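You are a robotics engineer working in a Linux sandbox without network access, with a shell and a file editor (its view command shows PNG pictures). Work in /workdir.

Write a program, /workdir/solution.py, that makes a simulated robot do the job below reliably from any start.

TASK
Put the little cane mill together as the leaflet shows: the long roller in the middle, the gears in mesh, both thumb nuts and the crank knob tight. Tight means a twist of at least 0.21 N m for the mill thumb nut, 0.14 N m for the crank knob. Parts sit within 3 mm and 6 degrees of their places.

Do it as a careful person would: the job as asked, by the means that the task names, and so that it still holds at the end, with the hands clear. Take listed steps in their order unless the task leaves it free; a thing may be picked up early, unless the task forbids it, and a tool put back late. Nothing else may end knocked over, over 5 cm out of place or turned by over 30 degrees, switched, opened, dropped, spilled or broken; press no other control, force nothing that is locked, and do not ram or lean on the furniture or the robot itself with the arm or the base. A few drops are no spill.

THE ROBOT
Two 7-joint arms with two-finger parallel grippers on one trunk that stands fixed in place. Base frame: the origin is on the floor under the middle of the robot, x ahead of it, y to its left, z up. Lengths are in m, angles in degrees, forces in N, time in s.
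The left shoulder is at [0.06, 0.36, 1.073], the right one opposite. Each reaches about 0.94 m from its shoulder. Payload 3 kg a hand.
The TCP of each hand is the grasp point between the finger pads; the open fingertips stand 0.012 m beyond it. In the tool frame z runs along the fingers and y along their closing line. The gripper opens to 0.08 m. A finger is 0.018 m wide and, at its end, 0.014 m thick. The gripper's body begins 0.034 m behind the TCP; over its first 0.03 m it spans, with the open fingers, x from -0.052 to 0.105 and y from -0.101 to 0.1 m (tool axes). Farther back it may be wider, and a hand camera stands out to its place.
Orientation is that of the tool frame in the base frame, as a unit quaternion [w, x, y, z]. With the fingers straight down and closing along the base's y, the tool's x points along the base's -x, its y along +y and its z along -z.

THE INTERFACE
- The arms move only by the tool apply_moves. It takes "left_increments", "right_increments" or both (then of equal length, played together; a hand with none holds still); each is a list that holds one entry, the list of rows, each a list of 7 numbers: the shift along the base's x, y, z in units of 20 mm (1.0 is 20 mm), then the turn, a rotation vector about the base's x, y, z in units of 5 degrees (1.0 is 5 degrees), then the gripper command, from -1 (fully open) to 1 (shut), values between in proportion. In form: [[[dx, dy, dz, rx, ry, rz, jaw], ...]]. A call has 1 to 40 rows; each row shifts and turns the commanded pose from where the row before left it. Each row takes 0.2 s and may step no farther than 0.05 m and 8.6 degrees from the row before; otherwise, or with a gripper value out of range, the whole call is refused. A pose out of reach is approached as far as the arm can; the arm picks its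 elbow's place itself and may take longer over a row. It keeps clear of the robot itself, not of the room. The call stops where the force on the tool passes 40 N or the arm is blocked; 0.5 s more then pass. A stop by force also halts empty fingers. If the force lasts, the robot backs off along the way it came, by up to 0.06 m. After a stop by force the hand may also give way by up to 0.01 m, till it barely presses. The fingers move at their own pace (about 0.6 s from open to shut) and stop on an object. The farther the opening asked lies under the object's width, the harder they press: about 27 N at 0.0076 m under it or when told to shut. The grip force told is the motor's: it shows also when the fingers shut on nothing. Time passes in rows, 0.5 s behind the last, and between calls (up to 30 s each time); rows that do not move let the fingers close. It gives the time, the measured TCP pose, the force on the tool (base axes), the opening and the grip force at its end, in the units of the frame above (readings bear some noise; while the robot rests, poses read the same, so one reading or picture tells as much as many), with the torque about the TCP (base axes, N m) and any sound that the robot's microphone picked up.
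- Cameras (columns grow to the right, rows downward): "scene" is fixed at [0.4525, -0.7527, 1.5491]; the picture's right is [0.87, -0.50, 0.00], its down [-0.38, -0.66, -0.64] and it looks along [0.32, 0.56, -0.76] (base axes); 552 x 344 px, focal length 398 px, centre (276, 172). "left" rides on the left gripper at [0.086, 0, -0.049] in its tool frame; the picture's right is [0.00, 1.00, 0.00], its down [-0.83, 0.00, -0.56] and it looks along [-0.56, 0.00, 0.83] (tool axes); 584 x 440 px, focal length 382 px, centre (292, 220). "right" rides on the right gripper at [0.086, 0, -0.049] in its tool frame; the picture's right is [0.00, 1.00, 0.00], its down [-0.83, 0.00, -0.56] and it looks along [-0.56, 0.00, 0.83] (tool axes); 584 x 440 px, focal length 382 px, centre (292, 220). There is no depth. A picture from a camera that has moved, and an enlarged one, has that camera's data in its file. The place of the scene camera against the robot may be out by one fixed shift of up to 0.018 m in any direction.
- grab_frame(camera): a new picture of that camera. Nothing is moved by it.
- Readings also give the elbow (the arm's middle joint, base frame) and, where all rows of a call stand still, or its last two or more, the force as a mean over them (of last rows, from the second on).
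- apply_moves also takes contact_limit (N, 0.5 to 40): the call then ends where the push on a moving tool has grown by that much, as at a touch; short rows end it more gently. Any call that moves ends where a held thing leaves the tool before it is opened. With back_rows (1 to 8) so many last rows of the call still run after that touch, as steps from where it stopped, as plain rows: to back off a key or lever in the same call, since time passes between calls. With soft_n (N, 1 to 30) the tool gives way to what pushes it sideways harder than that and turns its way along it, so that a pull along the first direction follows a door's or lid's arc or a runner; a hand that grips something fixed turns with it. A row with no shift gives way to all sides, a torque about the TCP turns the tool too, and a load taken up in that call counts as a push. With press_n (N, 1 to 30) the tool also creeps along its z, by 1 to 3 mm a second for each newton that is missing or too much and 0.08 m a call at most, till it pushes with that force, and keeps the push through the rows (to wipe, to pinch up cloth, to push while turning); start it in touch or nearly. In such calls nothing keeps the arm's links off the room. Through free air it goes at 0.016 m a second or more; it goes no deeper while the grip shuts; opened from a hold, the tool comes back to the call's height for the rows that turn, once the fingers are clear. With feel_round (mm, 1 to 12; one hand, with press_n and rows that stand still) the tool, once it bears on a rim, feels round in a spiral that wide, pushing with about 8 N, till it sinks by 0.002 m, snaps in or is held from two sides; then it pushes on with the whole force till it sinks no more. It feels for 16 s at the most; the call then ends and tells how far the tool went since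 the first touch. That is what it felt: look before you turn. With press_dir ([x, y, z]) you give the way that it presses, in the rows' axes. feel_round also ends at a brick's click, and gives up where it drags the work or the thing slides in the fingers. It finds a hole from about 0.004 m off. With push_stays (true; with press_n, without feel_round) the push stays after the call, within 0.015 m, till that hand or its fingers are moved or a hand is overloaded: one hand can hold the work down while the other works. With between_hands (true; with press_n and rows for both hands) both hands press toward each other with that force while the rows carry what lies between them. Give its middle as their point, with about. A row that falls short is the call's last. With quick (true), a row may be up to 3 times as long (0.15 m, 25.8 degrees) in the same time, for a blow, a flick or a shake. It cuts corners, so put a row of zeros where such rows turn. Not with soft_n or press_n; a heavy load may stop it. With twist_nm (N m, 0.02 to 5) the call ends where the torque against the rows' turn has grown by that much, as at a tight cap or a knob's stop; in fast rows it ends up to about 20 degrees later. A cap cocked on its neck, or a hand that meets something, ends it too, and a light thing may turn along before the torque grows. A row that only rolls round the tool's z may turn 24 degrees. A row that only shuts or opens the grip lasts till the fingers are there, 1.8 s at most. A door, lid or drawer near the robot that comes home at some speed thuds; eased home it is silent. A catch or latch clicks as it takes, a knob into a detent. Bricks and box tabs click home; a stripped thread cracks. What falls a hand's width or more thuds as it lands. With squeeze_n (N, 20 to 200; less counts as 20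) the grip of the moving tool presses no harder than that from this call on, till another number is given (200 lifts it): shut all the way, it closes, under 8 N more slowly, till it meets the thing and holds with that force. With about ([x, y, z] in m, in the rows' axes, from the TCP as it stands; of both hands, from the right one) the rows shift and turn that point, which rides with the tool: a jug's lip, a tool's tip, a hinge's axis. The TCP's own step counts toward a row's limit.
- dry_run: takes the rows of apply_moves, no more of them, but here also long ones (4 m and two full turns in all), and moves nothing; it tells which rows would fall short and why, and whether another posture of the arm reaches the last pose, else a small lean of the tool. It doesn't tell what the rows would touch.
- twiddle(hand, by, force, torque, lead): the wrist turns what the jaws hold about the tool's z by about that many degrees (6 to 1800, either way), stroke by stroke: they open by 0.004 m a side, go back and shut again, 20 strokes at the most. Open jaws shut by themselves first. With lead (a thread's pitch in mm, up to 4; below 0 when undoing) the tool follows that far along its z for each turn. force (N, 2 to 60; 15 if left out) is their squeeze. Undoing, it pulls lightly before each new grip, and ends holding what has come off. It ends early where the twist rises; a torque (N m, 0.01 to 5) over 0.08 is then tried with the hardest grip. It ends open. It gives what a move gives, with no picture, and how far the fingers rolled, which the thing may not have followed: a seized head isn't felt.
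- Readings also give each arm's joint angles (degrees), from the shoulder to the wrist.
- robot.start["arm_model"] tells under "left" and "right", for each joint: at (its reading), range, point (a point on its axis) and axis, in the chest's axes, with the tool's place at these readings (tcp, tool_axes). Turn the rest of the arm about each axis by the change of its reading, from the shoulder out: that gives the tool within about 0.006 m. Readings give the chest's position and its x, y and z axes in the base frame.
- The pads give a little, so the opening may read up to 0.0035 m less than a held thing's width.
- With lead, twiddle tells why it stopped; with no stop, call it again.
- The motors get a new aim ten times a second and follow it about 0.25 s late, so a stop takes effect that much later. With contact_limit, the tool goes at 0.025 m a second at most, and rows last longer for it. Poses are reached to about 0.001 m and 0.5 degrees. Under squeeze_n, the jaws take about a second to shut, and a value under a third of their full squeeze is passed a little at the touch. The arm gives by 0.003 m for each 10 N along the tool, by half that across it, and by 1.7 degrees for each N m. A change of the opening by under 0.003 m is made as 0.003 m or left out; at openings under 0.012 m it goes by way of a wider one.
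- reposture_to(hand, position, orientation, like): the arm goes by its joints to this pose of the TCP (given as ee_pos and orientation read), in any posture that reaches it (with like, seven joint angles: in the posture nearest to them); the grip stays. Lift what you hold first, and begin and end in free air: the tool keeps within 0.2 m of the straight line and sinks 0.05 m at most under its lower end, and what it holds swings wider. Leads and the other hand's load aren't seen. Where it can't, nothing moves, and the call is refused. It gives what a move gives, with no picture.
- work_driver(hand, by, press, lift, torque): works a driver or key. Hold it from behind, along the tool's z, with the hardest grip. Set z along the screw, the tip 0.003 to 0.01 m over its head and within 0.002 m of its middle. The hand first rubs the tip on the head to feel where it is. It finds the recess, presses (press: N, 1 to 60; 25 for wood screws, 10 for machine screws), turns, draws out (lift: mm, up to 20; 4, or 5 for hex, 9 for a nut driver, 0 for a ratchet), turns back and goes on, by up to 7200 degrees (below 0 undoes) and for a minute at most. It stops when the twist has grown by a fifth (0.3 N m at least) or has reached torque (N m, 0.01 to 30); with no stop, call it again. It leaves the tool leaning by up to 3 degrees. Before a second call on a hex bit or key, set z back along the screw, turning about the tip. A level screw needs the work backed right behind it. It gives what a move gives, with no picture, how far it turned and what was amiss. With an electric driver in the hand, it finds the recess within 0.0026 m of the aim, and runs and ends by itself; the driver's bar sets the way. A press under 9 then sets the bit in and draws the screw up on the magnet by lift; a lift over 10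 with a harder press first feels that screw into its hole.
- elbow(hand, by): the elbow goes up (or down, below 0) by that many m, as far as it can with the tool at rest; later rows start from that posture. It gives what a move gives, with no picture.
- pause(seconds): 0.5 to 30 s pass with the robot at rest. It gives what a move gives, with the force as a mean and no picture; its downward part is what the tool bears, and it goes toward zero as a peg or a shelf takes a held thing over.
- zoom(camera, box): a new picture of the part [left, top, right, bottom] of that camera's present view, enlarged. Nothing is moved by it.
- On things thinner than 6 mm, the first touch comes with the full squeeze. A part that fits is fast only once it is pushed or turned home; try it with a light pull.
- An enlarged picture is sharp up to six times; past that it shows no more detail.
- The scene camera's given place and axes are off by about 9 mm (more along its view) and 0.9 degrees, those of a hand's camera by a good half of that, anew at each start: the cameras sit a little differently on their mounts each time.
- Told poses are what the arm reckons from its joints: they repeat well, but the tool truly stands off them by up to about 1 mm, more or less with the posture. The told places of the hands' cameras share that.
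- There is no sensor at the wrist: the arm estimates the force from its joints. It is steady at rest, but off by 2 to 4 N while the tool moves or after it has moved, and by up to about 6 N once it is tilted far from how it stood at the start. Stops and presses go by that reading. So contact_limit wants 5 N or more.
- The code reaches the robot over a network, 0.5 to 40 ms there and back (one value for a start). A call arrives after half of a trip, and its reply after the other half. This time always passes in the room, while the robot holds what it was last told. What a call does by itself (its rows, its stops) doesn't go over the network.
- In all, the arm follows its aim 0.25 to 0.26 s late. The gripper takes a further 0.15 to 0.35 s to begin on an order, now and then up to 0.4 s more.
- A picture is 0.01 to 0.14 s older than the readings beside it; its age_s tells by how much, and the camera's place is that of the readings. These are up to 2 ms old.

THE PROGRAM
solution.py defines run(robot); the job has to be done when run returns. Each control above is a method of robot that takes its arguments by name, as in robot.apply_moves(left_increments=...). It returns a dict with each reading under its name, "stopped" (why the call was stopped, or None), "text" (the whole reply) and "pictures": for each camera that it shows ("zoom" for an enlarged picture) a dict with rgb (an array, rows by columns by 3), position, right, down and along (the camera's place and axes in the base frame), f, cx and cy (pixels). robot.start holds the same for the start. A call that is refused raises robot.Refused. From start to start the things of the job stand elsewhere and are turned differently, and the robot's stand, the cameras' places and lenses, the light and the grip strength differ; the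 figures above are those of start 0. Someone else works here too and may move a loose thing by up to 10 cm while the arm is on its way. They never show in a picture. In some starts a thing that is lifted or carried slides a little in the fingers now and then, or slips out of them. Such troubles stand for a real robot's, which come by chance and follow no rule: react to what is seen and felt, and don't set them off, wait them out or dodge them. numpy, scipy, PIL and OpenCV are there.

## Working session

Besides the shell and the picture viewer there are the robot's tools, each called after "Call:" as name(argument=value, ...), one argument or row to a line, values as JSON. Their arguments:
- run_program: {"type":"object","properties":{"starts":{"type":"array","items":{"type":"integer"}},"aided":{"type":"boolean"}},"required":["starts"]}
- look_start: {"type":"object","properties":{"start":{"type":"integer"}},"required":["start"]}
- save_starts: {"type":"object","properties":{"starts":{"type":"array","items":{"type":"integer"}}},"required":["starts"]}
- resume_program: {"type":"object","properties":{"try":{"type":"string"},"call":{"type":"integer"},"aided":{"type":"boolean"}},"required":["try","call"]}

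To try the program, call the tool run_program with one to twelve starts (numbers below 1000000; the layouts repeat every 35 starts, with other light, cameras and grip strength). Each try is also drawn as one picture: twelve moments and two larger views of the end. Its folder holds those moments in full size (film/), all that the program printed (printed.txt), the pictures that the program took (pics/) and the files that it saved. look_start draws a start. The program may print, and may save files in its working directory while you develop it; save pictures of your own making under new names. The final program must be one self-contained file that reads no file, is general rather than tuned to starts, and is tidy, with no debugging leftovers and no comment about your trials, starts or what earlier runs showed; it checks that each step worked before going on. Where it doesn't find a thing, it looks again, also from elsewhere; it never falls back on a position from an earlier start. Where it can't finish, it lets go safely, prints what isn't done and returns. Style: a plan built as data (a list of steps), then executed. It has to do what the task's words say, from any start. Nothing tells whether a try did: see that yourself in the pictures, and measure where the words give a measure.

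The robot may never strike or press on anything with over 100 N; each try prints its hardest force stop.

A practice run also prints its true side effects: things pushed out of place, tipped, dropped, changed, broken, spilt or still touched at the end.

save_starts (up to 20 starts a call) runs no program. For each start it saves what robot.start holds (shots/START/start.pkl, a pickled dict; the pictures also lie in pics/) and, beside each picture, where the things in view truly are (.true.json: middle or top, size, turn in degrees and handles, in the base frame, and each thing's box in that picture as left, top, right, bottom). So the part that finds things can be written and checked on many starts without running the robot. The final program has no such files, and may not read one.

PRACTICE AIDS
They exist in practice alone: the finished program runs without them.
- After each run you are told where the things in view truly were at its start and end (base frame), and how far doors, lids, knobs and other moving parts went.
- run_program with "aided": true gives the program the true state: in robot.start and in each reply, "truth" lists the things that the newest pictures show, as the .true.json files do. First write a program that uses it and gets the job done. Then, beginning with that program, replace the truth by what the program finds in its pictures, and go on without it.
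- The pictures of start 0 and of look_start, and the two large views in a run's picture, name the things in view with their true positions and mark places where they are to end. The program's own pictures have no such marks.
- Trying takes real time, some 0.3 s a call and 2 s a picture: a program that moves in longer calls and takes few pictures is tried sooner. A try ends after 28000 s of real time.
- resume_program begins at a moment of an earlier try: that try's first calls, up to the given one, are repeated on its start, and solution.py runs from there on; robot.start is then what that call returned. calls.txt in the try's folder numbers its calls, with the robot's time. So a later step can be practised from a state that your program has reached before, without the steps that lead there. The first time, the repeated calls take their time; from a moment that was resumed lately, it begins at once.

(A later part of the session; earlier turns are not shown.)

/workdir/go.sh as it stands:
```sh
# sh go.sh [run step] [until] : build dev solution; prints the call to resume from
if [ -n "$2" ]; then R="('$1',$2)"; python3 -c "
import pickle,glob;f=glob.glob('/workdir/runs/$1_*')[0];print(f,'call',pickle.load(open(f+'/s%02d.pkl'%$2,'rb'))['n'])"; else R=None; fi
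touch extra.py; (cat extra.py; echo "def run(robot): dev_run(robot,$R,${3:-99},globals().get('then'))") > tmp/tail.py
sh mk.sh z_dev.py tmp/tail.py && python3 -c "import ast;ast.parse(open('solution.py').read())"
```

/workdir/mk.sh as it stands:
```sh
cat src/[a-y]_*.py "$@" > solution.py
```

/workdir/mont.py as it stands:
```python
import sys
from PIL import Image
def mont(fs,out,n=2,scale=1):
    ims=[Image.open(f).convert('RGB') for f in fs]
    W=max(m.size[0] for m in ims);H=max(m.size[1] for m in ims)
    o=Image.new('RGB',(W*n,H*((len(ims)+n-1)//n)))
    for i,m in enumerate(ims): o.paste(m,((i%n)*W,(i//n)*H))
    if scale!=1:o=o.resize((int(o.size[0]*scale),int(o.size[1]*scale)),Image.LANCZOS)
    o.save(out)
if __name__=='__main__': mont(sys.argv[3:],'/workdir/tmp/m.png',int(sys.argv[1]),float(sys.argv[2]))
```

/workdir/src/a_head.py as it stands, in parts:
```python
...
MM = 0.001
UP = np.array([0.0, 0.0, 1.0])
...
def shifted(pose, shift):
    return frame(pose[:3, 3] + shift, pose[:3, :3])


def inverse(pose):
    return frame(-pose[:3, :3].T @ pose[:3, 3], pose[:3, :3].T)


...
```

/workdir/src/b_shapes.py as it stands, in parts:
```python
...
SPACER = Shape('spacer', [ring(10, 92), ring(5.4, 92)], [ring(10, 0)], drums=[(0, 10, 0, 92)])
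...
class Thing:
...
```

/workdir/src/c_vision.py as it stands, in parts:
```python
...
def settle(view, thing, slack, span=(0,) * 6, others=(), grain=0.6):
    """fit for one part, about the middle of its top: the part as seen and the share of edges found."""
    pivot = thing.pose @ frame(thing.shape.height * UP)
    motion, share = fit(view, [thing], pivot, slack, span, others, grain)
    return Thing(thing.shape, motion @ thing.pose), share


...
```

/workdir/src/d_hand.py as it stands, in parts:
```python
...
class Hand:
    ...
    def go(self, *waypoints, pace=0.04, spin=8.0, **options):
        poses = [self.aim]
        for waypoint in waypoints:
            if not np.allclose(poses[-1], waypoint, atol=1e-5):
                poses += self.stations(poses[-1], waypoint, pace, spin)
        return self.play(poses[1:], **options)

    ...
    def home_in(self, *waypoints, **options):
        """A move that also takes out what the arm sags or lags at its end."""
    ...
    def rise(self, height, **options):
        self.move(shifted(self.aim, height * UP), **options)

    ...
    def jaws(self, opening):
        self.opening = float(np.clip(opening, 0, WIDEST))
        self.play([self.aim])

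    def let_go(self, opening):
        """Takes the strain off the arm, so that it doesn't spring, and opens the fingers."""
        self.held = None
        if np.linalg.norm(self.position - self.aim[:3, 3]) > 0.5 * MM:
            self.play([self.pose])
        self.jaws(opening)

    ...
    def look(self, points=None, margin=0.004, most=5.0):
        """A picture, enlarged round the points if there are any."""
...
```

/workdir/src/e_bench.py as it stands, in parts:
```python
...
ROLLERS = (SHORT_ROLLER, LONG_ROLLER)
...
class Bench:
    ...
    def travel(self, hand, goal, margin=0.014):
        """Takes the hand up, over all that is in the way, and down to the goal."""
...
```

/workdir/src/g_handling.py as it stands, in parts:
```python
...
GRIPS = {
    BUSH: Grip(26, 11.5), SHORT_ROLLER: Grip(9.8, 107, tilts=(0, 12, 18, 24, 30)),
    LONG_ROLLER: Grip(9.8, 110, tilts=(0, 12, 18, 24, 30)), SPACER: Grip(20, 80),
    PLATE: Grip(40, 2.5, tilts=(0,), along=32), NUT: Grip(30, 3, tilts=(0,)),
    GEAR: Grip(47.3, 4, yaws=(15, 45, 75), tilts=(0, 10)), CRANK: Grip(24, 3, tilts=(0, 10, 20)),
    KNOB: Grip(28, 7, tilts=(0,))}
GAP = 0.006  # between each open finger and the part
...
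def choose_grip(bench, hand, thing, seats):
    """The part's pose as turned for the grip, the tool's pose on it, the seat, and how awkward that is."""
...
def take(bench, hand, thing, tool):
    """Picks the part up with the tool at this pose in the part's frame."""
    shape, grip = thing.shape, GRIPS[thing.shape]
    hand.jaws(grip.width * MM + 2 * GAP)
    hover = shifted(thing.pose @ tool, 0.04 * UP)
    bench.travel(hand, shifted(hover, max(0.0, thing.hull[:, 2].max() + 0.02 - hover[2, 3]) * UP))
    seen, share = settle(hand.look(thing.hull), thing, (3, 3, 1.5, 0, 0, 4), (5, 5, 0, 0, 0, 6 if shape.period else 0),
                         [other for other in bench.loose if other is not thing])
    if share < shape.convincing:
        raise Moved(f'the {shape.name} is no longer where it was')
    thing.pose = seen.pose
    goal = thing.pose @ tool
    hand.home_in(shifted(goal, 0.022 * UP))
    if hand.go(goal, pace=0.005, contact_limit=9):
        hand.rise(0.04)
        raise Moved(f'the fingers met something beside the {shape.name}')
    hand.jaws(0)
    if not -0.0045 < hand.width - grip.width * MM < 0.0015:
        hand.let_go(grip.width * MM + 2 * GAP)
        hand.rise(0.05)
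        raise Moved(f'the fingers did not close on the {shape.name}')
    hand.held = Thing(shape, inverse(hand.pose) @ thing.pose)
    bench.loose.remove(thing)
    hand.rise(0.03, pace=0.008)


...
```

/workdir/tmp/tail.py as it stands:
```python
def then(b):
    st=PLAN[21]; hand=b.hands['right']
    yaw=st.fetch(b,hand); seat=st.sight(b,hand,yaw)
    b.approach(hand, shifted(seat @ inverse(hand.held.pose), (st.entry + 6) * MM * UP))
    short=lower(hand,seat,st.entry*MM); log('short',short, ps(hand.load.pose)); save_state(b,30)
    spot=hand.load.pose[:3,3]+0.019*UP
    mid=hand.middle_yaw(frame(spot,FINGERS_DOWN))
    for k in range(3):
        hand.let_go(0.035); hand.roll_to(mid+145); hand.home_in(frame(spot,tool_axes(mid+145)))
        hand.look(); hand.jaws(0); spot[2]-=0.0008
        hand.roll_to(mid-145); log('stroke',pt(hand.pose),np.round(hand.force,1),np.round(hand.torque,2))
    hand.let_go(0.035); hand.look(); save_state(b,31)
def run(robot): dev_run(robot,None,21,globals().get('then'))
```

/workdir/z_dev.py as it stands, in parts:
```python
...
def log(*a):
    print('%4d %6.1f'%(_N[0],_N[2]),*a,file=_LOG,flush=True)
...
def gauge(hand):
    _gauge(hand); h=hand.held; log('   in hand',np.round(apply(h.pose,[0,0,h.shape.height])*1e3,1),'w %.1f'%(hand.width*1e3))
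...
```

View /workdir/tmp/m1.png

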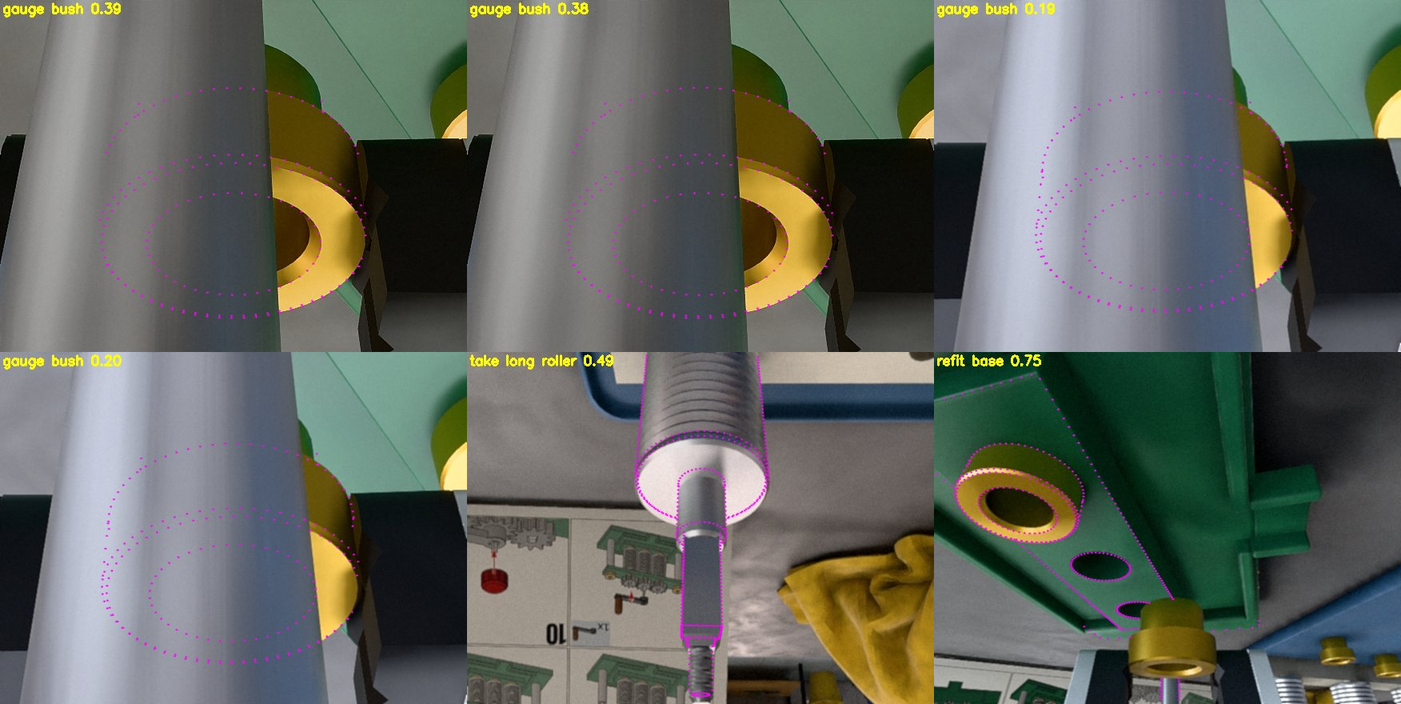

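View /workdir/tmp/m.png

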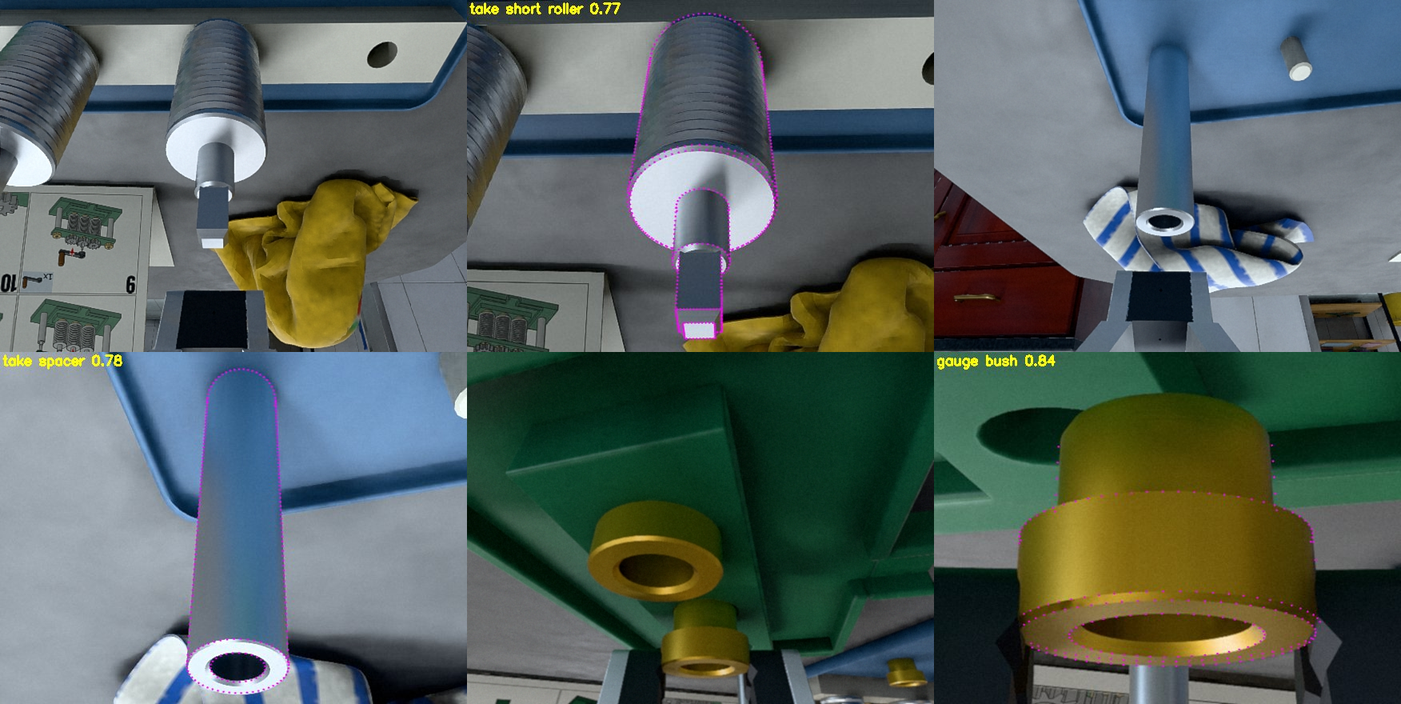

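```bash
cd /workdir && cat > extra.py <<'E'
def then(b):
    for name,shapes in (('left',ROLLERS),('right',(SPACER,))):
      hand=b.hands[name]
      for rep in range(3):
        for thing in [t for t in b.loose if t.shape in shapes]:
            grip=GRIPS[thing.shape]; w=grip.width*MM
            _,pose,tool,seat=choose_grip(b,hand,thing,[thing.pose]); thing.pose=pose
            hand.jaws(w+2*GAP); b.travel(hand,shifted(pose@tool,0.05*UP))
            seen,share=settle(hand.look(thing.hull),thing,(3,3,1.5,0,0,4),(5,5,0,0,0,6 if thing.shape.period else 0)); thing.pose=seen.pose
            goal=thing.pose@tool; hand.home_in(shifted(goal,0.022*UP)); hand.go(goal,pace=0.005,contact_limit=9)
            f0=hand.force; p0=hand.pose; hand.jaws(0); F=[hand.force-f0]; hand.held=Thing(thing.shape,inverse(hand.pose)@thing.pose); a=hand.aim
            try:
                if rep==0:
                    for k in range(4): hand.rise(0.003 if k<3 else 0.021,pace=0.008); F.append(hand.force-f0)
                else:
                    st=hand.go(shifted(hand.aim,0.03*UP),pace=0.008,**({'contact_limit':16} if rep==1 else {})); F.append(hand.force-f0)
                log('LIFT',thing.shape.name,rep,'off',np.round((p0-goal)[:3,3]*1e3,1),' '.join(str(np.round(f).astype(int)) for f in F))
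                gauge(hand)
                hand.home_in(shifted(thing.pose@inverse(hand.held.pose),0.025*UP))
                hand.go(thing.pose@inverse(hand.held.pose),pace=0.004,contact_limit=12)
            except Trouble as e:
                log('TROUBLE',repr(e),np.round((p0-goal)[:3,3]*1e3,1),' '.join(str(np.round(f).astype(int)) for f in F)); hand.look()
            hand.let_go(w+2*GAP); hand.rise(0.05)
E
sh go.sh "" "" 2
```

```text
(no output)
```

Call:
run_program(
  starts=[0,14,5],
)

```text
start 0: the program ran to its end; ended at 382 s after 379 calls; force stops 0; side effects: none; picture: runs/026_start0/film.png
truly, at the start (base frame, m): cane mill base middle [0.77, -0.136, 0.799], turned -85.0 degrees; mill bush middle [0.771, 0.249, 0.743], turned -90.0 degrees; mill bush middle [0.711, 0.249, 0.743], turned -90.0 degrees; short mill roller middle [0.851, 0.249, 0.797], turned -90.0 degrees; mill gear middle [0.641, 0.249, 0.741], turned -90.0 degrees; mill bush middle [0.718, 0.191, 0.743], turned -30.0 degrees; mill bush middle [0.748, 0.121, 0.743], turned -5.0 degrees; long mill roller middle [0.851, 0.079, 0.81], turned -90.0 degrees; mill gear middle [0.641, 0.164, 0.741], turned -90.0 degrees; mill bush middle [0.771, 0.079, 0.743], turned -90.0 degrees; mill bush middle [0.711, 0.079, 0.743], turned -90.0 degrees; short mill roller middle [0.851, 0.164, 0.797], turned -90.0 degrees; mill gear middle [0.641, 0.079, 0.741], turned -90.0 degrees; mill spacer middle [0.867, -0.465, 0.78], turned -90.0 degrees; mill spacer middle [0.867, -0.525, 0.78], turned -90.0 degrees; mill top plate middle [0.74, -0.42, 0.747], turned -90.0 degrees
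truly, at the end (base frame, m): cane mill base middle [0.77, -0.136, 0.799], turned -85.0 degrees; mill bush middle [0.771, 0.249, 0.743], turned -90.0 degrees; mill bush middle [0.711, 0.249, 0.743], turned -90.0 degrees; short mill roller middle [0.851, 0.25, 0.797], turned -90.0 degrees; mill gear middle [0.641, 0.249, 0.741], turned -90.0 degrees; mill bush middle [0.718, 0.191, 0.743], turned -30.0 degrees; mill bush middle [0.748, 0.121, 0.743], turned -5.0 degrees; long mill roller middle [0.852, 0.079, 0.81], turned -90.0 degrees; mill gear middle [0.641, 0.164, 0.741], turned -90.0 degrees; mill bush middle [0.771, 0.079, 0.743], turned -90.0 degrees; mill bush middle [0.711, 0.079, 0.743], turned -90.0 degrees; short mill roller middle [0.851, 0.164, 0.797], turned -91.0 degrees; mill spacer middle [0.867, -0.466, 0.78], turned -91.0 degrees; mill spacer middle [0.867, -0.526, 0.78], turned -89.0 degrees; mill top plate middle [0.74, -0.42, 0.747], turned -90.0 degrees; mill thumb nut middle [0.655, -0.335, 0.741], turned -90.0 degrees

start 14: the program ran to its end; ended at 371 s after 380 calls; force stops 0; side effects: none; picture: runs/026_start14/film.png
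truly, at the start (base frame, m): cane mill base middle [0.828, -0.125, 0.799], turned 171.0 degrees; mill bush middle [0.797, 0.285, 0.743], turned -97.0 degrees; mill bush middle [0.737, 0.292, 0.743], turned -97.0 degrees; short mill roller middle [0.877, 0.276, 0.797], turned -97.0 degrees; mill gear middle [0.668, 0.3, 0.741], turned -97.0 degrees; mill bush middle [0.765, 0.229, 0.743], turned -141.0 degrees; mill bush middle [0.712, 0.169, 0.743], turned -128.0 degrees; long mill roller middle [0.857, 0.107, 0.81], turned -97.0 degrees; mill gear middle [0.658, 0.215, 0.741], turned -97.0 degrees; mill bush middle [0.765, 0.13, 0.743], turned -142.0 degrees; mill bush middle [0.718, 0.123, 0.743], turned -97.0 degrees; short mill roller middle [0.867, 0.191, 0.797], turned -97.0 degrees; mill gear middle [0.648, 0.131, 0.741], turned -97.0 degrees; mill spacer middle [0.868, -0.424, 0.78], turned -91.0 degrees; mill spacer middle [0.867, -0.484, 0.78], turned -91.0 degrees; mill top plate middle [0.742, -0.377, 0.747], turned -91.0 degrees
truly, at the end (base frame, m): cane mill base middle [0.828, -0.125, 0.799], turned 171.0 degrees; mill bush middle [0.797, 0.285, 0.743], turned -97.0 degrees; mill bush middle [0.737, 0.292, 0.743], turned -97.0 degrees; short mill roller middle [0.876, 0.275, 0.797], turned -103.0 degrees; mill gear middle [0.668, 0.3, 0.741], turned -97.0 degrees; mill bush middle [0.765, 0.229, 0.743], turned -141.0 degrees; mill bush middle [0.712, 0.169, 0.743], turned -128.0 degrees; long mill roller middle [0.858, 0.107, 0.81], turned -98.0 degrees; mill gear middle [0.658, 0.215, 0.741], turned -97.0 degrees; mill bush middle [0.765, 0.13, 0.743], turned -142.0 degrees; mill bush middle [0.718, 0.123, 0.743], turned -97.0 degrees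; short mill roller middle [0.867, 0.191, 0.797], turned -97.0 degrees; mill gear middle [0.648, 0.131, 0.741], turned -97.0 degrees; mill spacer middle [0.869, -0.425, 0.78], turned -90.0 degrees; mill spacer middle [0.867, -0.484, 0.78], turned -89.0 degrees; mill top plate middle [0.742, -0.377, 0.747], turned -91.0 degrees

start 5: the program ran to its end; ended at 74 s after 72 calls; force stops 0; side effects: none; picture: runs/026_start5/film.png
truly, at the start (base frame, m): cane mill base middle [0.821, -0.142, 0.799], turned -93.0 degrees; mill bush middle [0.78, 0.235, 0.743], turned -90.0 degrees; mill bush middle [0.72, 0.235, 0.743], turned -90.0 degrees; short mill roller middle [0.86, 0.235, 0.797], turned -90.0 degrees; mill gear middle [0.65, 0.235, 0.741], turned -90.0 degrees; mill bush middle [0.807, 0.163, 0.743], turned 14.0 degrees; mill bush middle [0.727, 0.173, 0.743], turned 33.0 degrees; long mill roller middle [0.86, 0.065, 0.81], turned -90.0 degrees; mill gear middle [0.65, 0.15, 0.741], turned -90.0 degrees; mill bush middle [0.781, 0.086, 0.743], turned -55.0 degrees; mill bush middle [0.72, 0.065, 0.743], turned -90.0 degrees; short mill roller middle [0.86, 0.15, 0.797], turned -90.0 degrees; mill gear middle [0.65, 0.065, 0.741], turned -90.0 degrees; mill spacer middle [0.878, -0.469, 0.78], turned -86.0 degrees; mill spacer middle [0.882, -0.529, 0.78], turned -86.0 degrees; mill top plate middle [0.749, -0.432, 0.747], turned -86.0 degrees
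truly, at the end (base frame, m): cane mill base middle [0.821, -0.142, 0.799], turned -93.0 degrees; mill bush middle [0.78, 0.235, 0.743], turned -90.0 degrees; mill bush middle [0.72, 0.235, 0.743], turned -90.0 degrees; short mill roller middle [0.86, 0.235, 0.797], turned -90.0 degrees; mill gear middle [0.65, 0.235, 0.741], turned -90.0 degrees; mill bush middle [0.807, 0.163, 0.743], turned 14.0 degrees; mill bush middle [0.727, 0.173, 0.743], turned 33.0 degrees; long mill roller middle [0.86, 0.065, 0.81], turned -90.0 degrees; mill gear middle [0.65, 0.15, 0.741], turned -90.0 degrees; mill bush middle [0.781, 0.086, 0.743], turned -55.0 degrees; mill bush middle [0.72, 0.065, 0.743], turned -90.0 degrees; short mill roller middle [0.86, 0.15, 0.797], turned -90.0 degrees; mill gear middle [0.65, 0.065, 0.741], turned -90.0 degrees; mill spacer middle [0.878, -0.469, 0.78], turned -86.0 degrees; mill spacer middle [0.882, -0.529, 0.78], turned -86.0 degrees; mill top plate middle [0.749, -0.432, 0.747], turned -86.0 degrees
```

```bash
cd /workdir && for s in 0 14 5; do echo == $s; grep -E "LIFT|TROUB|Error|~ |gauge" runs/026_start$s/log.txt | cut -c13-150 | sed 's/\] \[[0-9][0-9][0-9].*//' | paste - - ; done
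```

```text
== 0
LIFT long roller 0 off [-0.9 -0.9 -0.2] [ 0  1 -1] [ 0  0 -3] [-1  0 -4] [ 0 -1 -7] [-1  0 -6]	   fit gauge long roller 0.85 d [-0.5 -0.5  1.2] [-0.1  0.2  0.3
LIFT short roller 0 off [ 0.1 -0.2 -0.1] [0 2 0] [ 0  1 -4] [ 2  1 -4] [ 1  0 -4] [ 4  1 -4]	   fit gauge short roller 0.76 d [-0.4 -0.2  1.1] [-0.2 -0.5  0.3
LIFT short roller 0 off [-0.2  0.3  0.6] [0 0 1] [ 0  1 -4] [ 1  1 -5] [-1  1 -4] [ 0  1 -5]	   fit gauge short roller 0.72 d [-0.7  0.1  1. ] [-0.2 -0.4  0.5
LIFT long roller 1 off [-0.6  0.3 -1. ] [0 0 0] [ 1  0 -7]	   fit gauge long roller 0.86 d [-0.6  0.3  0.8] [-0.2  0.1 -0.1
LIFT short roller 1 off [ 0.2 -0.1 -0.3] [0 0 0] [ 2  1 -5]	   fit gauge short roller 0.77 d [-0.4 -0.1  1. ] [ 0.  -0.2 -0. 
LIFT short roller 1 off [-0.5 -0.6  0.1] [0 1 0] [ 0  0 -6]	   fit gauge short roller 0.79 d [-0.2 -0.1  1.3] [-0.   0.1 -0.3
LIFT long roller 2 off [-0.1  0.5  1. ] [0 3 2] [ 1  3 -6]	   fit gauge long roller 0.87 d [-0.5  0.5  1.4] [-0.2  0.2  0.3
LIFT short roller 2 off [-0.4 -0.3 -0. ] [0 0 0] [ 1  0 -4]	   fit gauge short roller 0.82 d [-0.4 -0.4  1. ] [-0.1  0.   0.2
LIFT short roller 2 off [0.  0.5 0.2] [0 0 0] [ 0 -1 -5]	   fit gauge short roller 0.79 d [0.2 0.4 0.9] [-0.2  0.1  0.4
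LIFT spacer 0 off [0.3 0.2 0.9] [ 0 -1 -1] [ 1 -1 -4] [ 1  0 -4] [-1  0 -4] [-4  2 -3]	   fit gauge spacer 0.82 d [-0.  -0.5  1.2] [ 0.4  0.3 -0. 
LIFT spacer 0 off [ 0.2 -0.1  0.4] [0 0 0] [ 0  0 -3] [ 2  1 -4] [ 1  0 -4] [ 2  1 -4]	   fit gauge spacer 0.80 d [-0.3 -0.2  1.1] [ 0.3  0.4 -0. 
LIFT spacer 1 off [-0.5  0.4  0.8] [0 0 0] [ 0 -1 -3]	   fit gauge spacer 0.82 d [-0.4  0.   1. ] [-0.2  0.2  0. 
LIFT spacer 1 off [-0.5 -0.5 -0.7] [0 0 0] [-1  0 -3]	   fit gauge spacer 0.80 d [-0.4 -0.7  1.1] [ 0.5  0.4 -0. 
LIFT spacer 2 off [0.4 0.2 0.4] [0 0 0] [ 2 -3 -3]	   fit gauge spacer 0.83 d [-0.1 -0.2  1. ] [0.1 0.2 0. 
LIFT spacer 2 off [-0.1 -0.2 -0. ] [0 1 0] [ 1  0 -5]	   fit gauge spacer 0.80 d [ 0.  -0.3  0.6] [ 0.5  0.2 -0. 
== 14
LIFT short roller 0 off [ 0.4 -0.2 -0. ] [0 0 0] [ 0  0 -5] [ 1  1 -5] [ 1  1 -4] [-1  2 -6]	   fit gauge short roller 0.67 d [ 0.1 -0.   0.1] [-0.3 -0.4  1.4
LIFT long roller 0 off [ 0.2  0.2 -0.4] [0 0 0] [ 0  0 -3] [ 0  0 -4] [ 0  0 -4] [-2  1 -5]	   fit gauge long roller 0.80 d [-0.6 -0.2  1.1] [0.3 0.3 1.1
LIFT short roller 0 off [-0.1  0.   0.3] [0 0 0] [ 0  0 -4] [ 0  0 -5] [ 0  0 -5] [ 1  0 -6]	   fit gauge short roller 0.65 d [ 0.4 -0.1  0.2] [-0.1  0.3  1.4
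TROUBLE Dropped('short roller') [ 0.2 -0.3 -0.3] [0 1 0]	LIFT long roller 1 off [-0.6 -0.7 -0.1] [0 1 0] [ 0 -1 -6]
   fit gauge long roller 0.79 d [-0.1 -0.5  1.3] [0.  0.2 1.2	LIFT short roller 1 off [-0.1 -0.2  0.6] [1 0 0] [ 0 -2 -6]
   fit gauge short roller 0.71 d [ 0.7 -0.2  0.1] [0.1 0.2 1.4	LIFT short roller 2 off [-0.2 -0.5 -0.3] [0 0 0] [-1  0 -6]
   fit gauge short roller 0.67 d [ 0.1 -0.2  0.3] [-0.2 -0.4  0.9	LIFT long roller 2 off [-0.   0.1  0.6] [0 0 0] [ 0  1 -4]
   fit gauge long roller 0.82 d [-0.3 -0.   1.4] [0.1 0.3 1.5	LIFT short roller 2 off [0.  0.3 0.3] [0 0 0] [-2 -1 -5]
   fit gauge short roller 0.70 d [0.2 0.3 0.3] [-0.2 -0.5  1.9	LIFT spacer 0 off [-0.7  0.7 -0.6] [0 0 0] [ 0  1 -3] [-1 -2 -5] [ 0 -1 -5] [ 0 -1 -5]
   fit gauge spacer 0.78 d [0.2 0.6 0.8] [-0.3  0.2  0. 	LIFT spacer 0 off [-0.5  0.2 -0.5] [0 0 0] [ 1  1 -2] [ 3  2 -4] [ 1  0 -3] [ 0  0 -3]
   fit gauge spacer 0.82 d [-0.1 -0.1  1.4] [ 0.1  0.1 -0. 	LIFT spacer 1 off [ 0.3 -0.  -0.6] [2 0 0] [ 1 -1 -4]
   fit gauge spacer 0.82 d [-0.3  0.   0.9] [0.1 0.1 0. 	LIFT spacer 1 off [ 0.3  0.  -0.2] [0 0 0] [ 0  0 -4]
   fit gauge spacer 0.83 d [-0.  -0.2  1. ] [0.2 0.2 0. 	LIFT spacer 2 off [-0.1  0.1 -0.1] [ 1  0 -1] [ 0  0 -4]
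   fit gauge spacer 0.85 d [-0.1 -0.2  1.2] [ 0.   0.1 -0. 	LIFT spacer 2 off [ 0.5  0.5 -0.2] [0 0 0] [ 2  2 -2]
   fit gauge spacer 0.82 d [-0.2  0.4  1.3] [ 0.   0.3 -0. 	
== 5
```

```bash
cd /workdir && tail -22 runs/026_start5/log.txt | cut -c1-170; grep -B3 -A1 TROUB runs/026_start14/log.txt | cut -c1-150; grep -h -E "lower short|refit|fit __call__" runs/025_start{0,5,14}/log.txt | cut -c13-110
```

```text
  11   12.9    mount [ 0.6  1.8 -1.2] [ 0.5  -0.16 -0.12] err 0.28 z 2.2
  14   16.9    mount [-0.1  1.1 -1.8] [ 0.26 -0.19 -0.15] err 0.34 z 1.4
  18   24.4    mount [-0.7  1.8 -1.5] [ 0.36 -0.09 -0.1 ] err 0.37 z 1.1
  21   29.2    mount [-0.6  3.6 -3.4] [ 0.37 -0.11 -0.18] err 0.40 z 3.8
  25   34.0    mount [-0.7  2.5 -1.6] [ 0.38 -0.04 -0.39] err 0.40 z 1.9
  29   39.6    mount [ 0.2  2.1 -0.9] [ 0.36 -0.33 -0.04] err 0.40 z 1.3
  60   54.4    lacking []
  60   54.4 STEP 1 look over the right tray real 50
  69   66.8 Traceback (most recent call last):
  File "solution.py", line 1467, in dev_run
    step(b)
    ~~~~^^^
  File "solution.py", line 1356, in __call__
    self.action(bench)
    ~~~~~~~~~~~^^^^^^^
  File "solution.py", line 1363, in action
    bench.calibrate(hand)
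    ~~~~~~~~~~~~~~~^^^^^^
  File "solution.py", line 877, in calibrate
    raise Trouble(f'too few parts on the {hand.name} tray')
<run_path>.Trouble: too few parts on the right tray

 162  168.3    fit then short roller 0.75 d [-0.4  0.1  0. ] [ 0. -0. -1.] [867.6 190.8 735.3 y-6.8 l0.0]
 167  173.2    grip w 9.6 F 28 [867.8 190.8 856.7 y-7 t24]
 168  174.6    ! apply_moves {'contact_limit': 16} stopped in row 4 (left hand): the held thing left the tool; the commanded p 
 168  174.6 TROUBLE Dropped('short roller') [ 0.2 -0.3 -0.3] [0 1 0]
 176  180.7    fit then long roller 0.63 d [ 0.4 -0.4 -0.1] [-0.  -0.   0.2] [859.0 105.6 734.6 y-5.5 l0.0]
   fit refit base 0.94 d [-0.5 -0.4  0.1] [0.1 0.1 0. ] [778.0 -136.0 728.7 y95.0 l0.2]
   fit refit base 0.93 d [-0.8 -0.4  0.1] [ 0.1  0.2 -0.1] [741.6 -132.0 728.9 y76.1 l0.2]
   fit refit base 0.96 d [ 0.1  0.1 -0.2] [0.2 0.4 0.1] [677.0 -127.8 728.5 y44.2 l0.5]
   fit refit base 0.83 d [-0.3 -1.9  0.8] [ 0.1  0.2 -0.4] [673.5 -115.2 728.9 y51.2 l0.2]
   lower short 0.8 dxy [0.3 0.1] dF [-0.1 -1.9  0.5] [647.7 -148.0 774.0 y-69 t10]
   fit __call__ bush 1.00 d [0.3 0.3 0.4] [ 0.  -0.4 -0. ] [647.7 -148.2 749.4 y-68.8 l0.4]
   fit refit base 0.79 d [0.7 0.3 0.2] [-0.2  0.4  0.3] [673.7 -114.7 729.3 y51.5 l0.4]
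   lower short 0.1 dxy [ 0.1 -0.6] dF [-0.9  1.8  1.6] [674.2 -115.0 774.6 y-8 t10]
   fit __call__ bush 1.00 d [ 0.3 -0.6  0. ] [-0.1 -0.2  0. ] [674.0 -115.1 749.3 y-8.5 l0.3]
   fit refit base 0.75 d [ 0.2 -0.1 -0.1] [-0.4  0.3  0.1] [674.1 -114.7 729.3 y51.6 l0.5]
   lower short 0.5 dxy [ 0.  -0.2] dF [1.7 0.4 1.1] [700.1 -81.8 774.2 y-9 t10]
   fit __call__ bush 1.00 d [ 0.3 -0.4  0.1] [-0.1 -0.3  0. ] [700.4 -82.0 749.2 y-8.4 l0.3]
   fit refit base 0.75 d [-0.4  0.3  0.6] [-0.  -0.3 -0.3] [673.8 -114.5 730.0 y51.3 l0.3]
   lower short -0.7 dxy [0.4 0.9] dF [-0.2  0.7  8.5] [648.0 -146.9 872.1 y-54 t12]
   fit __call__ short roller 0.80 d [-0.1  0.6 -1.1] [-0.  -0.3 -0.7] [648.1 -147.4 751.6 y-54.4 l
   fit refit base 0.88 d [-1.2 -1.1  0.6] [ 0.  -0.1 -0. ] [830.1 -144.5 730.5 y86.6 l0.1]
   fit refit base 0.90 d [ 0.3 -2.2  1. ] [ 0.  -0.  -0.1] [756.9 -142.1 730.0 y48.3 l0.0]
   fit refit base 0.76 d [-0.4 -1.6 -1. ] [-0.   0.5 -0. ] [702.3 -167.9 729.2 y26.7 l0.5]
   fit refit base 0.77 d [ 0.1 -1.1  1. ] [-0.1  0.3 -0. ] [692.4 -147.7 730.2 y38.5 l0.4]
   fit refit base 0.86 d [-0.5 -1.4 -1.5] [0.5 0.  0.3] [678.1 -121.1 728.1 y54.2 l0.5]
   lower short 0.9 dxy [ 0.3 -0.4] dF [1.2 2.  1.2] [654.3 -155.5 773.9 y-67 t10]
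   fit __call__ bush 0.98 d [ 0.6 -0.  -0.1] [-0.2 -0.2  0. ] [654.0 -155.9 748.0 y-65.8 l0.2]
   fit refit base 0.76 d [ 1.4 -0.6  0.1] [0.1 0.3 0.1] [679.5 -120.6 728.2 y54.3 l0.4]
   lower short 0.1 dxy [1.  0.1] dF [-0.2  1.   0.2] [681.0 -120.1 773.5 y-6 t10]
   fit __call__ bush 1.00 d [ 0.7  0.3 -0.1] [ 0.  -0.1  0. ] [680.5 -120.2 748.1 y-5.7 l0.1]
   fit refit base 0.60 d [ 0.3  0.3 -0.1] [-0.2  0.7 -0.4] [679.3 -120.2 728.6 y53.9 l0.7]
   lower short 1.5 dxy [ 0.4 -0.3] dF [-0.9 -1.   3.7] [703.6 -85.9 774.0 y-6 t11]
   fit __call__ bush 0.99 d [ 0.2 -0.4 -0.1] [ 0.  -0.1  0. ] [704.3 -86.3 748.0 y-6.1 l0.1]
   fit refit base 0.57 d [-1.6 -0.5  0.7] [0.  0.1 0.1] [678.7 -121.4 728.7 y54.0 l0.2]
   lower short -1.0 dxy [ 1.1 -0.1] dF [ 0.3 -0.4  8.6] [655.6 -155.5 871.9 y-50 t19]
   fit __call__ short roller 0.76 d [ 0.4  0.7 -0.8] [-0.1 -0.3  1.1] [655.1 -155.7 751.0 y-49.9 l
   fit refit base 0.68 d [ 1.5 -1.5 -0.8] [-0.   0.2  0.3] [681.0 -121.2 728.1 y54.3 l0.2]
   lower short 0.2 dxy [0.2 0.1] dF [-0.8  1.5  2.3] [705.0 -86.4 872.7 y-21 t25]
   fit __call__ short roller 0.72 d [ 0.1 -0.2 -0. ] [-0.  -0.4 -0.4] [706.1 -87.5 751.0 y-21.1 l0
   fit refit base 0.89 d [-0.1 -0.4 -0.2] [ 0.1 -0.1 -0.1] [826.5 -133.5 729.3 y170.8 l0.1]
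   fit refit base 0.91 d [-0.3  0.8  0.8] [-0.1 -0.7 -0. ] [678.4 -49.8 730.1 y141.1 l0.7]
   lower short 0.1 dxy [ 0.6 -0.3] dF [-0.4  0.1  0.8] [711.8 -76.3 775.5 y-39 t20]
   fit __call__ bush 0.99 d [ 0.6  0.  -0.1] [ 0.  -0.3  0. ] [711.8 -76.8 749.6 y-38.9 l0.3]
   fit refit base 0.77 d [-0.1 -0.   0.2] [ 0.3  0.  -0. ] [678.7 -50.2 729.8 y141.1 l0.3]
   lower short -0.1 dxy [ 0.  -0.1] dF [-2.3  0.7  7.9] [678.6 -50.1 775.3 y-24 t20]
   fit __call__ bush 1.00 d [-0.4  0.1 -0.2] [ 0.  -0.1  0. ] [678.4 -49.9 749.6 y-23.9 l0.1]
   fit refit base 0.67 d [-0.2 -0.3 -0.7] [-0.2  0.2  0.2] [679.3 -49.8 729.2 y141.2 l0.3]
   lower short 0.4 dxy [ 0.1 -0.4] dF [ 0.3 -2.   0.8] [646.6 -23.9 773.4 y-24 t1]
   fit __call__ bush 1.00 d [-0.   0.1  0.2] [ 0.1 -0.   0. ] [646.4 -23.4 749.3 y-23.8 l0.1]
   fit refit base 0.70 d [-0.5  0.6 -0.5] [0. 1. 0.] [679.7 -51.0 727.8 y141.3 l1.0]
   lower short 0.4 dxy [ 0.8 -0.1] dF [ 0.2 -0.7  2. ] [712.5 -76.7 873.7 y-25 t17]
   fit __call__ short roller 0.81 d [-0.6 -0.  -0. ] [ 0.  -0.1 -0.7] [711.5 -76.6 751.6 y-24.4 l0
   fit refit base 0.68 d [-0.3 -0.6 -0.3] [-0.1 -0.1 -0.3] [679.7 -50.4 728.3 y140.9 l0.2]
   lower short 0.6 dxy [0.3 0. ] dF [-0.7 -1.5  1.1] [647.2 -24.0 873.2 y-25 t17]
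   fit __call__ short roller 0.77 d [-0.8  0.4  0.6] [ 0.1 -0.1 -0.7] [646.7 -23.3 751.9 y-24.8 l0
   fit refit base 0.88 d [-1.   0.  -0.3] [-0.2  0.5  0.1] [680.8 -51.3 728.0 y141.0 l0.6]
   lower short 1.7 dxy [-0.2  0.2] dF [ 0.9 -0.1  2.6] [680.9 -51.5 876.5 y-41 t24]
   fit __call__ long roller 0.71 d [-0.3  0.4  0.4] [ 0.  -0.8 -0.4] [681.4 -51.3 751.4 y-39.4 l0.
   fit refit base 0.72 d [ 0.8 -1.6 -0.9] [ 0.1 -0.3 -0.7] [680.9 -48.1 727.7 y140.3 l0.3]
   lower short 3.0 dxy [-0.5 -0. ] dF [ 1.3 -1.6  2.8] [758.8 -112.2 841.8 y-10 t20]
   fit __call__ spacer 0.91 d [-2.4  0.3  2.6] [ 0.1 -0.3  0. ] [756.8 -111.5 747.7 y-9.7 l0.3]
```

```bash
cd /workdir && python3 mont.py 3 0.8 $(ls runs/026_start5/pics/*_right.png | tail -3) && ls runs/026_start5/pics/*_right.png | tail -3; df -h /workdir | tail -1; du -sh runs
```

```text
runs/026_start5/pics/076_right.png
runs/026_start5/pics/080_right.png
runs/026_start5/pics/083_right.png
/dev/vda        252G  2.4G   79G   3% /
937M	runs
```

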